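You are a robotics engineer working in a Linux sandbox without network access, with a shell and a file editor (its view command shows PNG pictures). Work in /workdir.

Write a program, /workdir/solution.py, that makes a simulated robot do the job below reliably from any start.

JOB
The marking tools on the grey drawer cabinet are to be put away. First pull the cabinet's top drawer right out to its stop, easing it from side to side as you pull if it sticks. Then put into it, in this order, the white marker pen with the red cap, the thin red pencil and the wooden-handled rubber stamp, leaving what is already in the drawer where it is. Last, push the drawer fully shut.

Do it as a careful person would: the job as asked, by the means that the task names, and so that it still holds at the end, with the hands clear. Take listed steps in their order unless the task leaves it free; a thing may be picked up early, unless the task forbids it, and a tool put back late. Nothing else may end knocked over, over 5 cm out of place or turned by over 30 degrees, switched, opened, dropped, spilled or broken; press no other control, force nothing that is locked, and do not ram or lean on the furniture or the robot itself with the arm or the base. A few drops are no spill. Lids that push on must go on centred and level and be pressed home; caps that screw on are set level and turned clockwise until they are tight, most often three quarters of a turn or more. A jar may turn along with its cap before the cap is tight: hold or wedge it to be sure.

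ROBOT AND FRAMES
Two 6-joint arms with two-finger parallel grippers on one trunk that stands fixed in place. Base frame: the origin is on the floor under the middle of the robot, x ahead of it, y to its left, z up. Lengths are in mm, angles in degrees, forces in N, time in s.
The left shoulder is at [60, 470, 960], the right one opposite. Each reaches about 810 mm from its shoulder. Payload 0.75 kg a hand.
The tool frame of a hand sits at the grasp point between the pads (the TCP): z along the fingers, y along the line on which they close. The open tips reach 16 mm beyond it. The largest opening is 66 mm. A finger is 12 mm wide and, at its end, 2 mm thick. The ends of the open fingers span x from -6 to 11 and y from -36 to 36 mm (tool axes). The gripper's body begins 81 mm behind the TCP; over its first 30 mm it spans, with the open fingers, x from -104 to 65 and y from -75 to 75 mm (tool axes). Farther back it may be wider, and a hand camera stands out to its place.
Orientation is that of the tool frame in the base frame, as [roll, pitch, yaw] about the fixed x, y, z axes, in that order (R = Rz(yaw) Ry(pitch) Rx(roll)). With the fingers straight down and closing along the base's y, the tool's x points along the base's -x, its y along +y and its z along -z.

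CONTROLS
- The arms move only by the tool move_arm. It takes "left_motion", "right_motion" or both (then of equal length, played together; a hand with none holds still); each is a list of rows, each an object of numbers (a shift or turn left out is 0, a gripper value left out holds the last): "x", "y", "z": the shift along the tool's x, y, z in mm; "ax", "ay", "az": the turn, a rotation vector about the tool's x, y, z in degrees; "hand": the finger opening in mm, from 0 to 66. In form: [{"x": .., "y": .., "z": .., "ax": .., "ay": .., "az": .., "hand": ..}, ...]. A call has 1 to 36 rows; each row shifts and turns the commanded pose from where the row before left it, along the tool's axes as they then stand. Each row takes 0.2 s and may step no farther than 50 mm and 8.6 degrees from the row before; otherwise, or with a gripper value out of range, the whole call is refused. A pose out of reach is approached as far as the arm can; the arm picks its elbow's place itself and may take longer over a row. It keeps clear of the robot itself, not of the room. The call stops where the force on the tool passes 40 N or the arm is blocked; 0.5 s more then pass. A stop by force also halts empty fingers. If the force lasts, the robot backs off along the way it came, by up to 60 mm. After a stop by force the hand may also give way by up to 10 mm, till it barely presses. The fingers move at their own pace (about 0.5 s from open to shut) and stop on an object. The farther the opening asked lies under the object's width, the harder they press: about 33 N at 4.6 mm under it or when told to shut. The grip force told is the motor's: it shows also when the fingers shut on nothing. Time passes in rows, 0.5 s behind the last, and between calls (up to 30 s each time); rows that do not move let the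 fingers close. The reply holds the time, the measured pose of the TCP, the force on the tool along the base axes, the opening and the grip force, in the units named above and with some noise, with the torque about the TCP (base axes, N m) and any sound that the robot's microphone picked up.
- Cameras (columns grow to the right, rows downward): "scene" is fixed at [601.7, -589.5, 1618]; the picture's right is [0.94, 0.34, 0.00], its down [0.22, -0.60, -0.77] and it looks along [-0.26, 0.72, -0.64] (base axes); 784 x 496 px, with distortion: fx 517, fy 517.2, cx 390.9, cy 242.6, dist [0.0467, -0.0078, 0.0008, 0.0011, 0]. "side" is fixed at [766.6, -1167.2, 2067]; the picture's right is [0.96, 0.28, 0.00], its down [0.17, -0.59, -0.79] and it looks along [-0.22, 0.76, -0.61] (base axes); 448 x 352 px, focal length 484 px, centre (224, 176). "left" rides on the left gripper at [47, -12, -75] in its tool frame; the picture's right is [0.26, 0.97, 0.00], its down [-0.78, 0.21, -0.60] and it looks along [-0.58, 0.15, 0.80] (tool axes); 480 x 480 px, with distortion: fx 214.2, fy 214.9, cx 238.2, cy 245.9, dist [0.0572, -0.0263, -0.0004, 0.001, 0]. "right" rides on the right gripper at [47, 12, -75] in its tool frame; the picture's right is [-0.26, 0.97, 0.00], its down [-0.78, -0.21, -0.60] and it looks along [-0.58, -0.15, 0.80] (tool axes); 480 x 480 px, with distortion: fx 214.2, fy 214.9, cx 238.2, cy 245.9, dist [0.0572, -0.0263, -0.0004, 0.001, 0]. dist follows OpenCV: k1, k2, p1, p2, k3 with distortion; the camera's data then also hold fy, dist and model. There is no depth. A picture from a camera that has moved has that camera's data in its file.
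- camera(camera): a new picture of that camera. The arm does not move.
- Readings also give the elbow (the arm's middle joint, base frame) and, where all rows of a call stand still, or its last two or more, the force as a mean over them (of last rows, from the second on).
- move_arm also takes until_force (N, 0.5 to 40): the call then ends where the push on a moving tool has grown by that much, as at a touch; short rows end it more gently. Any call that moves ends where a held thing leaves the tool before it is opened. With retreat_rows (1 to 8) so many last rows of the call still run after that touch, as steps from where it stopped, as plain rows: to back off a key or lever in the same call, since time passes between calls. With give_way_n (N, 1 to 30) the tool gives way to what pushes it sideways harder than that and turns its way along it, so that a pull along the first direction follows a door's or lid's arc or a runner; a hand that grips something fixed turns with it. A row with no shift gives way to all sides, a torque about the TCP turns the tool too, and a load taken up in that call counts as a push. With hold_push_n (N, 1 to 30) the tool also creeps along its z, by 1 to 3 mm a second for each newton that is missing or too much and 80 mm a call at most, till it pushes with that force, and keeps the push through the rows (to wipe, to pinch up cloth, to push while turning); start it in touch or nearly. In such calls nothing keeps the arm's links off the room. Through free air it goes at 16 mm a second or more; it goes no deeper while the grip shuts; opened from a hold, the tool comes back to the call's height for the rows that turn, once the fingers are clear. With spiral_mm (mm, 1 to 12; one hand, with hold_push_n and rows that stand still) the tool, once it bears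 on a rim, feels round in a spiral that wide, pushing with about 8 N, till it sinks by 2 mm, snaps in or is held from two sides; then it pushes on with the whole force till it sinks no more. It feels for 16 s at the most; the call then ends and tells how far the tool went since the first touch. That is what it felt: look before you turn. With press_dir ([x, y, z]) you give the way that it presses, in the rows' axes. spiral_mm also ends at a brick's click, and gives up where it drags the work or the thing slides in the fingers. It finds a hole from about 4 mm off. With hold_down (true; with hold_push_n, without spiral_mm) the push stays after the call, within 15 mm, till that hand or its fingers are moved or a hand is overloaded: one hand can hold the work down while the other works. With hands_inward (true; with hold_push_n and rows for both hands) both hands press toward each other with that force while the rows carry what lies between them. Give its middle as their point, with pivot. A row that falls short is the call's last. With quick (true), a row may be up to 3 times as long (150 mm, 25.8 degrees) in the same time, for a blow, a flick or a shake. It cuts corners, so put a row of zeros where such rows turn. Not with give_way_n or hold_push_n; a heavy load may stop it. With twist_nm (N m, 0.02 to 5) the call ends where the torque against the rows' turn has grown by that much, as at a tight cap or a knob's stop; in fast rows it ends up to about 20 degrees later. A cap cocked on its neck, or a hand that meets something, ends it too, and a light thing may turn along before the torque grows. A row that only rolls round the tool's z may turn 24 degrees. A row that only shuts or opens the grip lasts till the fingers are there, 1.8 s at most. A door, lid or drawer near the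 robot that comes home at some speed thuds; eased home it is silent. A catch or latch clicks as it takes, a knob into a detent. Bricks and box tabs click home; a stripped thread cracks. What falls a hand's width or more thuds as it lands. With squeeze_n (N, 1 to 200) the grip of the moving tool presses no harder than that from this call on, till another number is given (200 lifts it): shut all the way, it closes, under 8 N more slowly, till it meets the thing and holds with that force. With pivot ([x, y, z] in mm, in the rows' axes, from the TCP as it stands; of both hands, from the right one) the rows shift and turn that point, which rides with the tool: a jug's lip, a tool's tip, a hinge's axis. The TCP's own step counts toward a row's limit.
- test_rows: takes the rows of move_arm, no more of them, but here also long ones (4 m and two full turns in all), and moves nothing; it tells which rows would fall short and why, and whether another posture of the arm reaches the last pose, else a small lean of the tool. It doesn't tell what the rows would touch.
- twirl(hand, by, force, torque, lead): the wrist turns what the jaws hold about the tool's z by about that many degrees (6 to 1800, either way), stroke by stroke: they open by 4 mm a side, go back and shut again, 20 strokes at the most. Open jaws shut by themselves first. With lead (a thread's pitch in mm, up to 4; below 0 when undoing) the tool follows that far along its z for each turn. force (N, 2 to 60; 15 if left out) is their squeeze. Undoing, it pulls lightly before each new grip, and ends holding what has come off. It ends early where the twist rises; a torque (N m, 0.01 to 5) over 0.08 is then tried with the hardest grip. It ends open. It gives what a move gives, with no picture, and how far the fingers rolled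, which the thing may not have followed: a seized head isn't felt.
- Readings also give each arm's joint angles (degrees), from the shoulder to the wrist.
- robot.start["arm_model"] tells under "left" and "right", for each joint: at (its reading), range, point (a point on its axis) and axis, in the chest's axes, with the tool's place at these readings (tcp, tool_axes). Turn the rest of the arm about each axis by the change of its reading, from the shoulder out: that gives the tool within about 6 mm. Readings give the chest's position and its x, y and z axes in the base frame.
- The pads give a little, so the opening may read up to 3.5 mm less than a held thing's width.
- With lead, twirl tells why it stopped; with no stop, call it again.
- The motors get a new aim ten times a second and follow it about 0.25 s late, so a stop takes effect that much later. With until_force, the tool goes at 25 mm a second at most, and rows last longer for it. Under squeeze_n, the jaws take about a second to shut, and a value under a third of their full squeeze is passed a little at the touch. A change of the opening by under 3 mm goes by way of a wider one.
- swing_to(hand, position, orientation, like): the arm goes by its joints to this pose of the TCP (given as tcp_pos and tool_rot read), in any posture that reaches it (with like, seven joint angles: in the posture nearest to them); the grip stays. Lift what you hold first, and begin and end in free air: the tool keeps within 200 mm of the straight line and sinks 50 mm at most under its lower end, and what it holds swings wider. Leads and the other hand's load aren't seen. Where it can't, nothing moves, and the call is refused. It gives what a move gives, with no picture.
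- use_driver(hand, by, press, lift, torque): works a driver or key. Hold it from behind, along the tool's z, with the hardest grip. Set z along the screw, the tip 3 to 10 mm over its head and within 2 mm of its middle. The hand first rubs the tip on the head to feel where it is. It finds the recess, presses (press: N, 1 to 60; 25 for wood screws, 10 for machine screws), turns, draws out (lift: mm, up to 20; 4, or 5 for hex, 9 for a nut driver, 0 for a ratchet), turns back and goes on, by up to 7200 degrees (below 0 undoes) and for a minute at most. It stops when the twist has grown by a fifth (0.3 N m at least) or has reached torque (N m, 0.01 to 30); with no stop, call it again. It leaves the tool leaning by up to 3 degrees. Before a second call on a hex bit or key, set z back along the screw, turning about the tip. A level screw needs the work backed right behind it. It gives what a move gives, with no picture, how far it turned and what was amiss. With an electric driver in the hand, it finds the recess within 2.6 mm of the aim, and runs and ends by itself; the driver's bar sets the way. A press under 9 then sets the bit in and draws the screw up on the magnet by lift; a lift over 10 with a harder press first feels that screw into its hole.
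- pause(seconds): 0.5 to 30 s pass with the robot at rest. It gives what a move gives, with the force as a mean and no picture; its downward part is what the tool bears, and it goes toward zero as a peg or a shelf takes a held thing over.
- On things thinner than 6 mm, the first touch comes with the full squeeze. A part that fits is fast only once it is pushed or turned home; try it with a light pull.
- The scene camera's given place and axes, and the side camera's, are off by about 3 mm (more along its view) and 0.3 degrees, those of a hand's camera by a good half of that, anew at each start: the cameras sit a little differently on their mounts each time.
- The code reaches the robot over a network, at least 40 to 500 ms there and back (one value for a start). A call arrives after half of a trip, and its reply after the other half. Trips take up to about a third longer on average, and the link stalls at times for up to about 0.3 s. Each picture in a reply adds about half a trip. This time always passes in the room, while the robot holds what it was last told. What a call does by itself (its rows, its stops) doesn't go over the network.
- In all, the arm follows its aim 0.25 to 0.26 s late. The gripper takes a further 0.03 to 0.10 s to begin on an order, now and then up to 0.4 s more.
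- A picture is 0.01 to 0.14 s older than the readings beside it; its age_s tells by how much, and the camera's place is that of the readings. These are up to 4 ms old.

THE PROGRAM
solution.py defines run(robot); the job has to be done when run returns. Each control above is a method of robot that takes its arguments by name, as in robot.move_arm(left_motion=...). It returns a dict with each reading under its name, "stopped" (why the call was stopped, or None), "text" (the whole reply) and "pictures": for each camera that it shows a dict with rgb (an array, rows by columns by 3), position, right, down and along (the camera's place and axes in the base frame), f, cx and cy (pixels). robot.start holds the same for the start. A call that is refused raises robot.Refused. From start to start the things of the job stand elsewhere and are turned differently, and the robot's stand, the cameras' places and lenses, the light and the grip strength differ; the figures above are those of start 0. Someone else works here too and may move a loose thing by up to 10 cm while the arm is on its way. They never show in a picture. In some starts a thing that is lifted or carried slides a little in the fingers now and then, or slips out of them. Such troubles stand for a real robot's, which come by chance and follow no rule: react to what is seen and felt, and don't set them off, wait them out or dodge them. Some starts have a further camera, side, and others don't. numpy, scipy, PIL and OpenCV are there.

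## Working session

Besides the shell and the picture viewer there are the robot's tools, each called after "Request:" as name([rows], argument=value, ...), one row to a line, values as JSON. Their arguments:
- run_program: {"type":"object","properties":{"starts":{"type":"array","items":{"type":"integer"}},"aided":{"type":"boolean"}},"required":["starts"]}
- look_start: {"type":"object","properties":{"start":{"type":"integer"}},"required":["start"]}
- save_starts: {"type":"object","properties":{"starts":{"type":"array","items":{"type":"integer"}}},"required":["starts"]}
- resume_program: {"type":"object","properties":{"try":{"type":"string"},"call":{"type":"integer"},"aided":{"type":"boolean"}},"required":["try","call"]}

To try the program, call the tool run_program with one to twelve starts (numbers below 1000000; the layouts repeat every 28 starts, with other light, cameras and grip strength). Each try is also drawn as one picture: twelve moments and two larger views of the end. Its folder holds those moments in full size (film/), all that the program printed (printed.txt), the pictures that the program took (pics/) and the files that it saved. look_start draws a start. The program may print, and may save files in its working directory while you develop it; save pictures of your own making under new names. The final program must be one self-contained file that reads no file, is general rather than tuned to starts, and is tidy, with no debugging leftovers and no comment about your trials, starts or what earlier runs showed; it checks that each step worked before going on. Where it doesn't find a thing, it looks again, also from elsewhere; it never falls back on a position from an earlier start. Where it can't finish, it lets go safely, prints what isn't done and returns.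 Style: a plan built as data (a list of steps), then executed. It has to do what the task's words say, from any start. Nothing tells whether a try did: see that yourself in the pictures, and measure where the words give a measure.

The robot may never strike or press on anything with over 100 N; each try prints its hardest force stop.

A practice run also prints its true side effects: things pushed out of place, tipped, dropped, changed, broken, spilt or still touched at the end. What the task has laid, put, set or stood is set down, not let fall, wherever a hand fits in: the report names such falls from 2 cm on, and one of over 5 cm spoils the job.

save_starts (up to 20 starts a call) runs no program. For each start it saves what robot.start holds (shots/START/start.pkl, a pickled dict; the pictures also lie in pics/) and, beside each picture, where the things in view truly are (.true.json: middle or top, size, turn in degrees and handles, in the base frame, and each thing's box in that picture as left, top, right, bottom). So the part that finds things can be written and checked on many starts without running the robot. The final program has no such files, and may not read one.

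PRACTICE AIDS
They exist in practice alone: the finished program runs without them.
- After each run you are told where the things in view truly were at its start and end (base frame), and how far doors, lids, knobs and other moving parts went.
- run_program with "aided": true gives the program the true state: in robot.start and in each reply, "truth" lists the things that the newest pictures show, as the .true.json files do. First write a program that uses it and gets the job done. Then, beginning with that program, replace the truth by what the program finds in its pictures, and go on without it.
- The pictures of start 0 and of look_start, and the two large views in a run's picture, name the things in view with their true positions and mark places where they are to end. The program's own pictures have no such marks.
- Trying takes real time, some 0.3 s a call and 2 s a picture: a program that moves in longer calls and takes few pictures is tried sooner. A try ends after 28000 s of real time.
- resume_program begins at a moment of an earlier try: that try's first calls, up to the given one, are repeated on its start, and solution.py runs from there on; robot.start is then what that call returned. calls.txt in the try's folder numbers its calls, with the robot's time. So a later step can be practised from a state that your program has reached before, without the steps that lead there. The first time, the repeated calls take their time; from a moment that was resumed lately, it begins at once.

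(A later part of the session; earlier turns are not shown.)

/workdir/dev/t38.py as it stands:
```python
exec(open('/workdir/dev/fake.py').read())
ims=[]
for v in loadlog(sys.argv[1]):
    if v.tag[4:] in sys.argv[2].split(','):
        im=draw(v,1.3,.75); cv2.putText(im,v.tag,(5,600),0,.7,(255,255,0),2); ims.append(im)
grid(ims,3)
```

```bash
cd /workdir && sed -E 's/ +/ /g' runs/027_start65/log.txt | awk '/^grasp marker/{n++} n>=1' | grep -a -v -E "^ (scan)" | sed -n 1,62p | cut -c1-250; sed -n 1,200p src/g_tools.py | sed -n '108,260p'
```

```text
grasp marker [34. -0. 7.1] [-0. -0.6 -0.8] gap 17.19 slack 24.61 awk 4.67 38.64
 136.6 l go/travel/follow n32 [ 555.6 398.5 1053.7] lag [ 0.6 -0.5 7.8] F [-18.5 -3.5 -4.8] w 38.0 dr 365.0
 look13 l err [-1.2 -2.2 0.8 2.5 -1.9 -1.7] chg [ 2.7 5.7 -6.6 1.1 0.2 -0.4 -0. ] sd [2.3 2.7 0.8 0.2 0.3 0.4 1. ] 114 0.78 0.95
 found marker 0 [-49. 95.6 959. ] q 0.8 s 1.0 vs truth [ 0.2 -0.7]
 found pencil 0 [-155.1 144.8 954. ] q 0.46 s 1.0 vs truth [2.4 0.3]
 found stamp 1 [-168.3 56.8 965. ] q 0.39 s 0.26 vs truth [-16. 4.6]
 aim [-0.7 -3.1 0. ] -0.08
 140.8 l settle/line/follow n5 [552.9 345.9 996.5] lag [-2.6 -3.8 22.2] F [21.9 1.2 2.5] w 38.0 dr 365.0
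 141.6 l settle/line/follow n1 [551.8 345.4 998.4] lag [-3.3 -3.5 22.8] F [21.5 0.6 1.5] w 38.0 dr 365.0
 look14 l err [ 2. 4.5 -6.2 2.5 -0.8 -1.3] chg [-0.4 1.5 -0.4 0. -0.2 -0.3 0. ] sd [2.4 2.5 0.9 0.2 0.3 0.9 1. ] 58 0.75 0.89
 found marker 0 [-47.9 97.4 959. ] q 0.8 s 1.0 vs truth [ 2.1 -1.8]
 found pencil 0 [-155.6 146.2 954. ] q 0.5 s 0.85 vs truth [2.9 1.7]
 aim [1.1 1.9 0. ] 0.42
 144.5 l settle/line/follow n2 [553.8 335.6 988.6] lag [-0.9 -3.2 2.8] F [3.1 1.5 5. ] w 38.0 dr 365.0
 145.3 l settle/line/follow n1 [551.8 335.2 983.4] lag [ 0. -2.1 12.1] F [11.2 -0.1 3.6] w 38.0 dr 365.0
 146.1 l settle/line/follow n1 [552.7 335.5 986.1] lag [ 1.1 0.5 26.8] F [-0.5 -0.7 -7. ] w 38.0 dr 365.0
 148.0 l touch_down/line/follow n7 [553.4 318.8 973.2] lag [-0. -2.3 3.4] F [3. 0.2 5.3] w 38.0 dr 365.0
 149.0 l touch_down/line/follow n2 [553.6 318.5 969. ] lag [-0. -1.5 3.6] F [3.7 0.6 5.8] w 38.0 dr 365.0
 150.0 l touch_down/line/follow n2 [553.8 318.6 968.5] lag [ 0.3 -0.1 0.1] F [5.4 1.2 9.4] w 38.2 dr 365.0
 touch [ 0.9 -0.5 2.4]
 150.7 l put_away/pick_up/touch_down n1 [553.6 319.2 969. ] lag [ 1.7 -0.9 16.2] F [-6.2 -0.9 -3.9] w 38.0 dr 365.0
 151.9 l put_away/pick_up/set_opening n2 [553.5 319.5 966.6] lag [ 1.8 -1.2 16.2] F [-8.3 -0.1 0.5] w 19.0 dr 365.0
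 153.9 l pick_up/line/follow n7 [555.1 346.4 998.2] lag [-1.3 0.7 25.8] F [-1. -1.3 -7.7] w 20.1 dr 365.0
place [ 26. -74. 837.] [ 0.7 -0.1 -0.7] [ 3.4 -25.8 -163.1] slack 21.15
 156.5 l go/travel/follow n27 [555.2 345.5 999.6] lag [ 36.4 -241.8 8. ] F [ 1.6 -0.4 1.3] w 0.0 dr 365.0 stopped in row 1 (left hand): the held thing left the tool; the commanded pose is now the measured one
>>> the left arm was stopped on its way
 157.4 l put_away/withdraw/set_opening n2 [555.2 345.6 999.6] lag [ 0. -0.1 0. ] F [ 0. -0.4 0.9] w 0.0 dr 365.0
>>> the marker slipped from the fingers
 159.4 l withdraw/line/follow n7 [ 552.1 346.2 1068.7] lag [ 1.5 -0.7 2.2] F [-14.5 -1.5 -6.4] w 0.0 dr 365.0
 found marker 0 [-49.6 124.8 959. ] q 0.73 s 1.0 vs truth [0.5 0.7]
 found pencil 0 [-150.1 149.4 954. ] q 0.61 s 1.0 vs truth [9.3 0.8]
 found stamp 0 [-156.9 44.1 1012. ] q 0.68 s 1.0 vs truth [0.5 0.4]
grasp marker [20. 0. 7.1] [ 0. -0.6 -0.8] gap 17.2 slack 30.51 awk 3.67 36.47
 163.8 l pick_up/go/travel n0 [ 553.4 347.4 1064.5] lag [ 0.2 -1.9 6.4] F [-19.3 0.8 -7.9] w 0.0 dr 365.0
 164.9 l go/travel/follow n2 [ 545.8 406.4 1048.3] lag [-4.5 0.5 19.8] F [21.3 1.9 3.8] w 38.0 dr 365.0
 look16 l err [ 1.6 6. -8.8 2.4 -1. -1.6] chg [-0.2 0.5 2.5 0.1 0.2 0.1 0. ] sd [1.6 2.2 0.8 0.2 0.3 0.3 1. ] 114 0.75 0.87
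 found marker 0 [-48.3 126.5 959. ] q 0.84 s 1.0 vs truth [ 2.2 -0.6]
 found pencil 0 [-154.4 146.7 954. ] q 0.56 s 1.0 vs truth [4.1 1.4]
 found stamp 1 [-154.2 54.1 965. ] q 0.23 s 0.92 vs truth [-2.8 10.2]
 aim [1.2 1.7 0. ] -0.59
 169.0 l settle/line/follow n5 [549.6 362.3 997.1] lag [ 1.1 -2.5 4.1] F [ 2.6 -0.2 4.9] w 38.0 dr 365.0
 169.9 l settle/line/follow n2 [550.6 361.9 999.7] lag [ 0.6 -0.7 22.4] F [-2.4 -0.8 -6.5] w 38.0 dr 365.0
 look17 l err [ 1.3 6.3 -6. 2.4 -0.8 -1.4] chg [ 0.2 0.9 -0.4 0. -0.1 -0.2 0. ] sd [2.2 2.4 0.9 0.2 0.3 0.9 1. ] 56 0.73 0.93
 found marker 0 [-47.3 127.3 959. ] q 0.81 s 1.0 vs truth [ 2.8 -1.7]
 found pencil 0 [-155.4 146.3 954. ] q 0.46 s 0.88 vs truth [3.1 1.6]
 aim [1.1 0.8 0. ] 0.24
 172.6 l settle/line/follow n2 [550.2 354.4 986.4] lag [ 1.9 -4.9 3.2] F [3.7 1.1 6. ] w 38.0 dr 365.0
 173.3 l settle/line/follow n1 [552.6 351.7 985.9] lag [ 4.2 -3.8 9.1] F [-16.4 1.3 -2.6] w 38.0 dr 365.0
 174.9 l touch_down/line/follow n5 [553.2 334.6 971.3] lag [-0.1 -3.9 3.3] F [2.8 1. 4.9] w 38.0 dr 365.0
 175.7 l touch_down/line/follow n1 [553.5 333.8 968.3] lag [0.7 0.5 2.3] F [ 3.3 -0.6 6.3] w 38.0 dr 365.0
 176.8 l touch_down/line/follow n3 [553.5 334.1 968.3] lag [ 0.1 0.4 15.3] F [18.4 0.4 4.8] w 38.1 dr 365.0
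 touch [ 1.1 -0.8 2.2]
 177.6 l put_away/pick_up/touch_down n1 [553.9 334.3 969.6] lag [ 1.4 -2.1 13.4] F [-11.3 0.1 -4.4] w 38.0 dr 365.0
 178.8 l put_away/pick_up/set_opening n2 [554.7 334. 970.5] lag [ 0.6 -1.8 10.3] F [-4.1 0.3 -0.5] w 15.6 dr 365.0
 180.8 l pick_up/line/follow n7 [ 554.7 359. 1000.9] lag [-0.9 0.8 25. ] F [ 0.2 -0.6 -8. ] w 15.6 dr 365.0
place [ 26. -74. 837.] [ 0.7 -0.1 -0.7] [ 3.4 -25.8 -163.1] slack 21.2
 186.7 l go/travel/follow n21 [603.8 108.4 995.2] lag [ 1.2 -2. 11.6] F [-19.1 18.4 -5.2] w 15.6 dr 365.0
 look18 l err [ 1.5 7.1 -8.5 2.4 -0.9 -1.6] chg [-0.5 -4.4 1.9 0.3 -1.4 -2.3 -0.4] sd [3.8 3.4 2.2 0.4 0.9 0.7 0.9] 110 0.73 0.84
 189.2 l settle/line/follow n7 [607.2 110.5 882.5] lag [1.4 0.8 5.6] F [ 2.9 -3.7 5.3] w 15.6 dr 365.0
 look19 l err [ 0.4 -0.5 -2.7 1.6 -1.9 -3.1] chg [ 0.3 -2. -1.3 0.1 -0.4 -0.5 -0.2] sd [3. 2.4 1.3 0.5 0.6 0.7 1. ] 45 0.62 0.87
 190.6 l settle/line/follow n1 [606.3 110.6 863.9] lag [1.8 0.6 7. ] F [-2.2 0.3 3. ] w 15.6 dr 365.0
 191.7 l touch_down/line/follow n3 [606.1 111.5 849.3] lag [ 2.1 -0.5 5.9] F [ 3.2 -3. 5.4] w 15.6 dr 365.0

def keep_places(room, *names):
    """Keep places free for tools that go in later, as far as they can be found."""
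    for name in names:
        if name in room.tools:
            with suppress(NoRoom):
                room.berths[name] = plan_grasp(room, room.picker, name)[1]


def aim_at(room, hand, name, grasp):
    """Look at the tool again. Returns the grasp put right, or None if the tool has moved or doesn't show."""
    before = room.tools[name]
    if name not in room.look(hand):
        room.tools.pop(name, None)
        return None
    after = room.tools[name]
    shift = after.pose.p - before.pose.p
    yaw = 0 if after.shape.upright else (turn_vector(after.pose.R @ before.pose.R.T)[2] + 90) % 180 - 90
    note("   aim", shift, yaw)  #DEV
    if after.shape is not before.shape or np.linalg.norm(shift) > 22 or abs(yaw) > 12:
        return None
    return nudged(grasp, np.r_[shift, UP * yaw], before.pose.p)


def pick_up(room, hand, name):
    """Close in on a tool, looking again on the way; grip it, check the grip and lift it."""
    shape = room.locate(name).shape
    grasp = plan_grasp(room, hand, name)[0]
    hand.opening = shape.opening
    room.go(hand, raised(grasp, HOVER))
    for height in (NEAR + 6 * shape.upright, 20):
        grasp = aim_at(room, hand, name, grasp)
        if grasp is None:
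            raise Trouble(f"the {name} isn't where it was")
        hand.settle(raised(grasp, height), 2)
    if shape.upright:
        hand.line(grasp, 6)
        hand.settle(grasp, 3)
    else:
        above = hand.touch_down(grasp)
        if above > 10:
            raise Trouble(f"the fingers met something above the {name}")
        hand.error[2] -= above
        hand.measured = (hand.error, hand.angles)
    hand.set_opening(0)
    if not max(0.65 * shape.width - 2, 2.5) < hand.width < shape.width + 4:
        hand.set_opening(shape.opening)
        raise Trouble(f"the fingers missed the {name}")
    tool = room.tools.pop(name)
    tool.pose = grasp.inverse() @ tool.pose
    room.held, hand.load = (name, tool), tool.pose.place(shape.outline())
    hand.line(raised(hand.pose, 30), 8)


def check_load(room, hand):
    """Raise Trouble if the tool has left the fingers."""
    name, tool = room.held
    if hand.width < 0.35 * tool.shape.width:
        room.held, hand.load = None, np.zeros((0, 3))
        raise Trouble(f"the {name} slipped from the fingers")


def set_down(room, hand, surface):
    """Rest the held tool on a surface. Returns the surface that it lies on afterwards."""
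    check_load(room, hand)
    name, tool = room.held
    rests = resting_places(room, name, tool.shape, surface)
    place = plan_place(room, hand, name, tool, surface, rests, hand.angles)[0]
    if place is None:
        raise NoRoom(f"no room for the {name}")
    note("place", room.cabinet.local((place @ tool.pose).p), place.R[:, 2], turn_vector((room.cabinet.inverse() @ place @ tool.pose).R), "slack", hand.arm.slack(place))  #DEV
    room.go(hand, lifted(place, surface))
    for height in (NEAR + 6, 22):
        check_load(room, hand)
        hand.look(room.cabinet, room.out)
        hand.settle(place.shifted(UP * height), 4)
    check_load(room, hand)
    hand.touch_down(place)
    check_load(room, hand)
    hand.set_opening(tool.shape.opening)
    tool.pose = place @ tool.pose
    room.tools[name], room.held, hand.load = tool, None, np.zeros((0, 3))
    hand.line(hand.pose.shifted(UP * 30), 8)
    hand.line(lifted(place, surface), 20)
    if name not in room.look(hand):
        room.tools.pop(name, None)
    try:
        return room.surface_under(room.locate(name))
    except Lost:
        print(f"the {name} was felt to come to rest, but doesn't show there")
        room.tools[name] = tool
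        return surface
```

```bash
cd /workdir && python dev/t38.py 027_start65 12,13,14,15,16,17
```

```text
(no output)
```

View /workdir/dev/a.png

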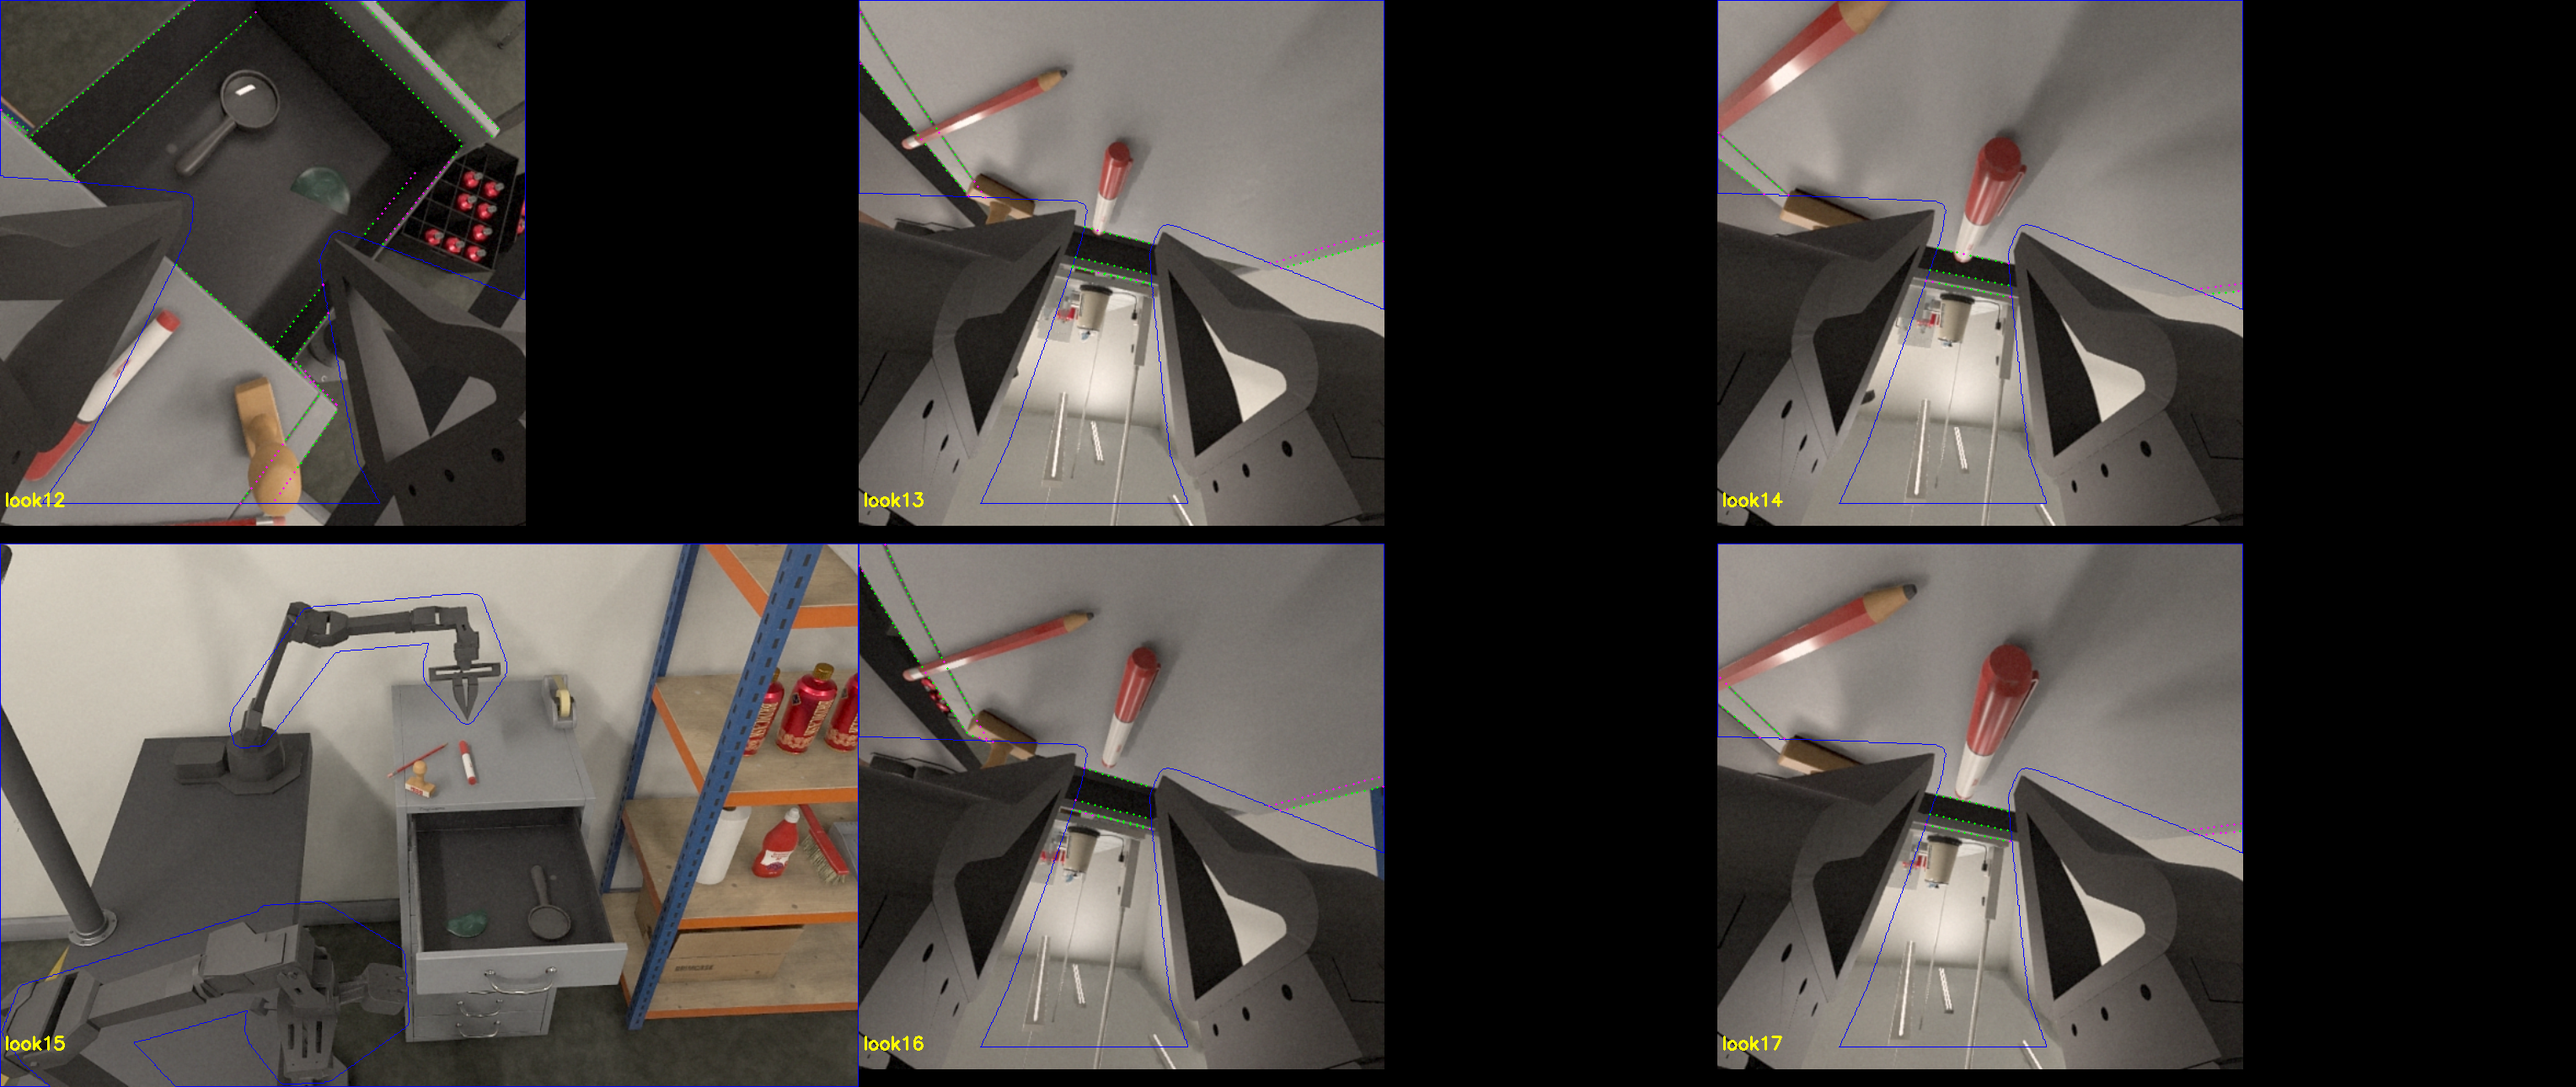

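```bash
cd /workdir && for r in runs/0[12]*; do [ -f $r/log.txt ] && sed -E 's/ +/ /g; s/\[ /[/g' $r/log.txt | awk -v r=$(basename $r) '/^grasp marker/{g=$3; on=1} /^grasp (pencil|stamp)/{on=0} on&&/pick_up\/set_opening/{match($0,/ w [0-9.]+/); w=substr($0,RSTART,RLENGTH); getline; match($0,/ w [0-9.]+/); printf "%s %s%s ->%s; ", r, g, w, substr($0,RSTART+2,RLENGTH-2); on=0}'; done; echo; sed -n 1,108p src/g_tools.py; grep -ln "plan_grasp" dev/t*.py
```

```text
011_start0 [-4.5 w 15.6 -> 15.6; 011_start11 [37.5 w 19.0 -> 19.0; 013_start17 [-4. w 15.4 -> 15.4; 013_start2 [4.5 w 15.8 -> 15.8; 013_start25 [1.9 w 15.4 -> 15.4; 014_start3 [2.9 w 15.6 -> 15.6; 014_start37 [4.5 w 15.7 -> 15.7; 014_start4 [0. w 15.8 -> 15.8; 014_start5 [-2.4 w 15.6 -> 15.6; 014_start6 [-4.5 w 15.6 -> 15.6; 014_start9 [4.5 w 15.6 -> 15.6; 015_start10 [-2.9 w 15.4 -> 15.4; 015_start12 [0. w 15.4 -> 15.4; 015_start13 [4.5 w 15.5 -> 15.5; 015_start14 [2.9 w 15.5 -> 15.5; 015_start15 [-2.9 w 15.4 -> 15.4; 015_start7 [-2.9 w 15.8 -> 15.8; 015_start8 [2.9 w 15.6 -> 15.6; 015_start9 [48. w 19.0 -> 19.0; 016_start44 [-2.9 w 15.5 -> 15.5; 016_start46 [4.5 w 15.7 -> 15.7; 016_start47 [-1.4 w 15.7 -> 15.7; 016_start48 [0. w 15.5 -> 15.5; 016_start49 [2.9 w 15.9 -> 15.9; 016_start50 [11.1 w 15.6 -> 15.6; 017_start100003 [-1.4 w 15.6 -> 15.6; 017_start250017 [-7.8 w 15.6 -> 15.6; 017_start51 [-4. w 15.4 -> 15.4; 017_start512345 [2.9 w 15.7 -> 15.7; 017_start52 [-6. w 15.6 -> 15.6; 017_start54 [-4. w 15.5 -> 15.5; 017_start55 [-6. w 15.6 -> 15.6; 017_start777001 [2.9 w 15.7 -> 15.7; 018_start0 [-2.9 w 15.4 -> 15.4; 018_start0 [-1.9 w 15.4 -> 15.4; 018_start12 [0. w 15.4 -> 15.4; 018_start12 [1.9 w 15.4 -> 15.4; 018_start20 [0. w 15.6 -> 15.6; 018_start3 [2.9 w 15.6 -> 15.6; 018_start3 [2.9 w 15.5 -> 15.5; 020_start17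 [-1.9 w 15.4 -> 15.4; 020_start9 [-37.5 w 15.6 -> 15.6; 021_start11 [-4.5 w 15.6 -> 15.6; 021_start17 [-1.9 w 15.4 -> 15.4; 021_start17 [-1.9 w 15.4 -> 15.4; 021_start25 [2.9 w 15.4 -> 15.4; 021_start25 [4.5 w 15.4 -> 15.4; 021_start6 [2.9 w 15.6 -> 15.6; 021_start6 [-37.5 w 15.6 -> 15.6; 021_start9 [34. w 19.0 -> 19.0; 021_start9 [-5.6 w 15.3 -> 15.3; 027_start30 [2.9 w 15.6 -> 15.6; 027_start39 [-4.5 w 15.5 -> 15.5; 027_start45 [-1.9 w 15.5 -> 15.5; 027_start65 [34. w 19.0 -> 20.1; 027_start65 [20. w 15.6 -> 15.6; 

# ---------------------------------------------------------------- moving the tools

HOVER, NEAR = 90.0, 34.0        # heights above its goal from which the hand looks


def tool_grips(shape):
    """Ways to pinch a tool, in its own axes, and how awkward each is."""
    if shape.upright:
        yaw, lean = options(range(0, 360, 15), range(-60, 61, 10))
        return pinch(np.outer(0 * yaw - 3, UP), heading(yaw), 0 * yaw, lean, 0 * yaw + 1), np.abs(lean) / 12
    shift, tilt, lean, flip = options(shape.shifts, (0, -8, 8, -16, 16), range(-50, 51, 10), (1, -1))
    grips = pinch(np.outer(shift, [1, 0, 0]), heading(0 * shift), tilt, lean, flip)
    lowest = grips.place(finger_points(shape.opening))[..., 2].min(1) + shape.height
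    back = lowest / grips.R[:, 2, 2]
    awkward = np.abs(shift) / 14 + np.abs(lean) / 15 + np.abs(tilt) * 4 / shape.height
    deep_enough = back < TIP + 0.5
    return grips.backed(back[:, None])[deep_enough], awkward[deep_enough]


def raised(grasp, height):
    """The pose drawn back along its fingers till it is so much higher."""
    return grasp.backed(-height / grasp.R[..., 2, 2, None])


def rising_above(boxes, level):
    return [box for box in boxes if box.frame.p[2] + box.half[2] > level + 1]


def resting_places(room, name, shape, surface):
    """Poses of a tool on bare parts of a surface, and their merit: clear of all, yet leaving room for more."""
    spots = surface.cells[::5, ::5].reshape(-1, 3) + UP * (shape.height - 1)
    spot, yaw = options(range(len(spots)), range(0, 360, 15))
    rests = Pose(spots[spot.astype(int)], turn(np.outer(yaw, UP)) @ room.cabinet.R)
    outline = shape.outline()
    outline = outline[outline[:, 2] == shape.low[2]]
    if not shape.upright:
        outline = np.vstack([outline, np.outer([-1, 1], [0, shape.opening / 2 + 4, 0])])
    others = [tool for other, tool in [*room.tools.items(), *room.berths.items()] if other != name]
    spare = surface.spare(rests.place(outline), others)
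    gap = spare.min(1)
    return rests[gap > 3], (1.4 * np.minimum(gap, 14) - 0.3 * spare.mean(1))[gap > 3]


def plan_place(room, hand, name, held, surface, rests, start):
    """The best pose of the hand to rest the held tool in, and its score (None if there is none)."""
    (rests, merit), rolls = rests, (0,) if held.shape.upright else (0, -10, 10, -18, 18)
    rest, roll = options(range(len(merit)), rolls)
    rest = rest.astype(int)
    poses = rests[rest] @ Pose(np.zeros(3), turn(np.outer(roll, [1, 0, 0]))) @ held.pose.inverse()
    slack = np.minimum(hand.slack(poses), hand.slack(lifted(poses, surface)))
    askew = np.degrees(np.arcsin(np.abs(poses.R[:, 2, 1])))
    score = merit[rest] + 0.7 * np.minimum(slack, 12) - askew / 3 - hand.effort(hand.arm.angles(poses), start) / 200
    solids = rising_above(room.solids(hand, name), surface.level)
    beside = [box for box in solids if box not in surface.boxes]
    best = (None, -np.inf)
    order = np.argsort(-score)
    order = order[(slack > -5)[order] & (askew < 19)[order]]
    for batch in np.split(order, range(400, len(order), 400)):
        if len(batch) == 0 or score[batch[0]] + 22 < best[1]:
            break
        gap = np.minimum(clearance(poses[batch].place(finger_points(held.shape.opening)), beside, 25) + 6,
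                         hand.arm.clearance(hand.arm.angles(poses[batch]), GRIPPER_BODY, solids))
        total = np.where(gap > 9, score[batch] + np.minimum(gap, 22), -np.inf)
        if total.max() > best[1]:
            best = (poses[batch[np.argmax(total)]], total.max())
    return best


def lifted(pose, surface):
    """The pose above a surface where what the hand holds clears the cabinet's top or, far out, the drawer's rim."""
    level = np.interp(surface.frame.local(pose.p)[..., 1], (-190, -110), (RIM + 10, TOP + 30))
    return pose.shifted(np.multiply.outer(level - surface.level, UP))


def plan_grasp(room, hand, name):
    """The hand's pose for a grip that is easy to get to and that lets the tool be set down in the drawer,
    and the tool as it would rest there."""
    tool = room.tools[name]
    grips, awkward = tool_grips(tool.shape)
    poses = tool.pose @ grips
    slack = np.minimum(hand.slack(poses), hand.slack(raised(poses, HOVER)) + 3)
    poses, slack, awkward = poses[slack > -8], slack[slack > -8], awkward[slack > -8]
    solids = room.solids(hand, name)
    beside, gap = rising_above(solids, room.surface_under(tool).level), np.full(len(slack), np.inf)
    for way in (raised(poses, height) for height in (0, 30, 60, HOVER)):
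        gap = np.minimum.reduce([gap, clearance(way.place(finger_points(tool.shape.opening)), beside),
                                 hand.arm.clearance(hand.arm.angles(way), GRIPPER_BODY, [*solids, tool.box()]) - 6])
    angles = hand.arm.angles(poses)
    score = np.minimum(gap, 16) + 0.6 * np.minimum(slack, 12) - awkward - hand.effort(angles) / 200
    order = np.argsort(-score)
    order = order[gap[order] > 2]
    best_of_each_lean = order[np.sort(np.unique(np.rint(poses.R[order, 2, 0] * 10), return_index=True)[1])][:9]
    rests, plans = resting_places(room, name, tool.shape, room.floor), []
    for k in (*best_of_each_lean, *order[::len(order) // 70 + 1]):
        if plans and k not in best_of_each_lean:
            break
        held = replace(tool, pose=poses[k].inverse() @ tool.pose)
        place, merit = plan_place(room, hand, name, held, room.floor, rests, angles[k])
        if place:
            plans.append((score[k] + merit, k, replace(tool, pose=place @ held.pose)))
    if not plans:
        raise NoRoom(f"no way to grip the {name} and set it down")
    total, k, berth = max(plans, key=lambda plan: plan[0])
    note("grasp", name, tool.pose.local(poses[k].p), poses[k].R[:, 2], "gap", gap[k], "slack", slack[k], "awk", awkward[k], total)  #DEV
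    return poses[k], berth


dev/t16.py
dev/t23.py
dev/t24.py
```

```bash
cd /workdir; ls; wc -l src/*.py; cat src/f_drawer.py
```

```text
dev
pics
runs
shots
solution.py
src
start0
  309 src/a_geom.py
  342 src/b_view.py
  276 src/c_things.py
  193 src/d_hand.py
  212 src/e_room.py
  175 src/f_drawer.py
  294 src/g_tools.py
 1801 total

# ---------------------------------------------------------------- working the drawer

HANDLE_OPENING, STAND_OFF = 36.0, 100.0
SWAYS = (5, -7, 9, -4, 11, -8)      # how far the aim swings sideways, try by try, where the drawer sticks


def drawer_grips():
    """Ways to pinch the handle's bar or the top of the front, in cabinet axes, and how awkward each is."""
    x, tilt, lean, flip, depth = options((-40, -30, -18, 0, 18, 30, 40), range(10, 91, 10),
                                         range(-60, 61, 10), (1, -1), (2, -5))
    places, along = bow_point(x), unit(bow_point(x + 1) - bow_point(x - 1))
    awkward = np.abs(x) / 20 + np.abs(lean) / 40 + np.abs(tilt - 70) / 80 + 1.5 * (depth < 0)
    bar = pinch(places, along, tilt, lean, flip).backed(-depth[:, None])
    x, lean, flip = options(range(-140, 141, 70), range(-30, 31, 15), (1, -1))
    places = np.outer(x, [1, 0, 0]) + [0, FRONT_THICK / 2, FRONT_TOP - 8]
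    front = pinch(places, heading(0 * x), 0 * x, lean, flip)
    return (Pose(np.vstack([bar.p, front.p]), np.vstack([bar.R, front.R])),
            np.r_[awkward, 7 + np.abs(x) / 100 + np.abs(lean) / 40])


def plan_stroke(room, goal, failed):
    """Hand, grip and end of the next stroke, such that a second stroke at most is needed after it.
    Grips like those that have failed count as more awkward."""
    grips, awkward = drawer_grips()
    for grip in failed:
        awkward += 4 * ((np.linalg.norm(grips.p - grip.p, axis=1) < 9) & (grips.R[:, :, 1] @ grip.R[:, 1] > 0))
    outs = np.linspace(room.out, goal, int(abs(goal - room.out) / 12) + 2)
    ease = np.full((len(room.hands), len(awkward), len(outs)), -np.inf)
    for (h, hand), (k, out) in product(enumerate(room.hands), enumerate(outs)):
        poses = (room.cabinet @ grips).shifted(room.pull * out)
        slack = np.minimum(hand.slack(poses), hand.slack(poses.backed(STAND_OFF)) + 2)
        ok = np.flatnonzero(slack > 0)
        solids = room.fixtures(out, "handle")
        comfort = np.minimum.reduce([
            slack[ok], hand.arm.clearance(hand.arm.angles(poses[ok]), GRIPPER_BODY, solids) - 10,
            2 * (clearance(poses[ok].place(finger_points(HANDLE_OPENING)), solids) - 5)])
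        ease[h, ok, k] = np.where(comfort > 0, 7 * np.log1p(np.clip(comfort, 0, 14)) - awkward[ok], -np.inf)
    first = np.minimum.accumulate(ease, 2)
    second = np.minimum.accumulate(ease[..., ::-1], 2)[..., ::-1].max((0, 1))
    score = np.minimum(first, second) + 0.05 * (first + second) - 10
    score[..., 0], score[..., -1] = -np.inf, first[..., -1] * 1.1
    h, grip, k = np.unravel_index(np.argmax(score), score.shape)
    if np.isinf(score[h, grip, k]):
        raise Trouble("no hand can move the drawer")
    note("stroke", room.hands[h].side, grips[grip].p, grips[grip].R[:, 2], outs[k], score[h, grip, k])  #DEV
    return room.hands[h], grips[grip], outs[k]


def measure_drawer(room, hand, doubt=4.0):
    """Look at the cabinet, to learn the hand's error and how far the drawer is out."""
    fit = hand.look(room.cabinet, room.out, doubt, at_handle=True)[1]
    if fit and room.out > 10:
        room.out += fit.change[6]


def take_handle(room, hand, grip):
    def pose(back):
        return (room.cabinet @ grip).shifted(room.pull * room.out).backed(back)

    room.park(but=hand)
    hand.opening = HANDLE_OPENING
    room.go(hand, pose(STAND_OFF))
    for back in (45, 25):
        measure_drawer(room, hand)
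        hand.settle(pose(back), 3)
    if not hand.line(pose(0), 8, touching=True):
        raise Trouble("the hand met something on its way to the handle")
    hand.set_opening(0)
    if not 4 < hand.width < 22:
        raise Trouble("the fingers missed the handle")


def leave_handle(room, hand):
    """Open as wide as there is room for and back off by short steps, so that no finger drags the drawer along."""
    hand.play([hand.at_ease] * 2)
    start, solids = hand.pose, room.fixtures(room.out, "handle")
    roomy = [opening for opening in (46, 58) if clearance(start.place(finger_points(opening)), solids) > 7]
    hand.set_opening(max(roomy, default=HANDLE_OPENING))
    for back, pace in ((8, 8), (16, 8), (30, 8), (80, 15)):
        hand.line(start.backed(back), pace)


def haul(room, hand, way, distance, sway=0.0):
    """Aim farther along the runners, swaying to either side if asked. Returns how far the drawer came,
    and how far the aim is ahead of the hand (None if the robot stopped)."""
    along, before = room.pull * way, hand.read.p
    start = hand.at_ease.shifted(along * max((hand.aim.p - hand.at_ease.p) @ along, 0))
    path = []
    for t in np.linspace(0, 1, 37 if sway else int(distance / 6) + 3)[1:]:
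        side = sway * np.sin(6 * np.pi * t)
        path.append(Pose(start.p + along * distance * t + room.cabinet.R[:, 0] * side, turn(UP * side / 3) @ start.R))
    free = hand.play(path)
    came = (hand.read.p - before) @ along
    room.out += came * way
    note("out", room.out, (hand.aim.p - hand.at_ease.p) @ along)  #DEV
    if hand.width < 3:
        room.out -= TIP * way
        raise Trouble("the handle slipped from the fingers")
    return came, (hand.aim.p - hand.at_ease.p) @ along if free else None


def stroke(room, hand, end, goal):
    """Slide the gripped drawer to `end`, gently against its stop if that is the goal; ease it where it sticks."""
    way, to_stop = 1 if goal > 0 else -1, end == goal
    stalls, running_lead, halted_at = 0, 6.0, np.inf
    for _ in range(120):
        left = (end - room.out) * way
        if left < 5 and not to_stop:
            return
        is_near = to_stop and left < 12
        sway = 0 if is_near or not stalls else SWAYS[stalls - 1]
        step = 3 if is_near else np.clip(left - 9 * to_stop, 8, 15 if sway else 70)
        came, lead = haul(room, hand, way, step, sway)
        if way < 0 and left - came < 15 and "click" in hand.readings["text"]:
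            haul(room, hand, way, 1.5)
            return
        if came > 0.7 * min(step, 10):
            stalls, running_lead = max(stalls - 1, 0), running_lead if lead is None or sway else lead
        elif is_near and left - came < 8 and (lead is None or lead > running_lead + 4.5):
            # The joints' friction alone can halt the robot: such a halt counts only if it comes twice.
            if lead is not None or abs(room.out - halted_at) < 1:
                return
            halted_at = room.out
        elif came < 3 and (lead is None or lead > running_lead + 6):
            stalls += 1
        if stalls > len(SWAYS):
            break
    raise Trouble("the drawer sticks")


def slide_drawer(room, goal):
    """Take the drawer to one of its stops, stroke by stroke, with whichever hand suits."""
    failed = []
    for _ in range(7):
        hand, grip, end = plan_stroke(room, goal, failed)
        went_well = True
        try:
            take_handle(room, hand, grip)
            stroke(room, hand, end, goal)
        except Trouble as trouble:
            print(trouble)
            failed.append(grip)
            went_well = False
        leave_handle(room, hand)
        room.out = float(np.clip(room.out, 0, TRAVEL))
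        measure_drawer(room, hand, 4 if went_well else 15)
        if went_well and end == goal and abs(room.out - goal) < 8:
            room.out = goal
            return
    raise Trouble("the drawer didn't get to its stop")


def open_drawer(room):
    slide_drawer(room, TRAVEL)
    near, far = FRONT_THICK - TRAVEL, FRONT_THICK + INSIDE_DEPTH - TRAVEL
    borders = [(6, 6), (6, 6 + far)]
    room.floor = Surface(room.cabinet, FLOOR, (-INSIDE_HALF, near), (INSIDE_HALF, far), borders, 45, 0.028)


def take_stock(room):
    """See what lies on the cabinet and in the open drawer, from afar and from close by."""
    room.park(but=room.picker)
    for camera in room.cameras:
        room.scan(room.fixed_view(camera))
    for surface in room.surfaces:
        room.survey(surface, looks=1)
    room.survey(room.floor, lambda: room.floor.unseen < 0.06, 3)
    room.floor.box_clutter()


def shut_drawer(room):
    room.tools = {name: tool for name, tool in room.tools.items() if room.surface_under(tool) is room.top}
    room.floor = None
    slide_drawer(room, 0)
```

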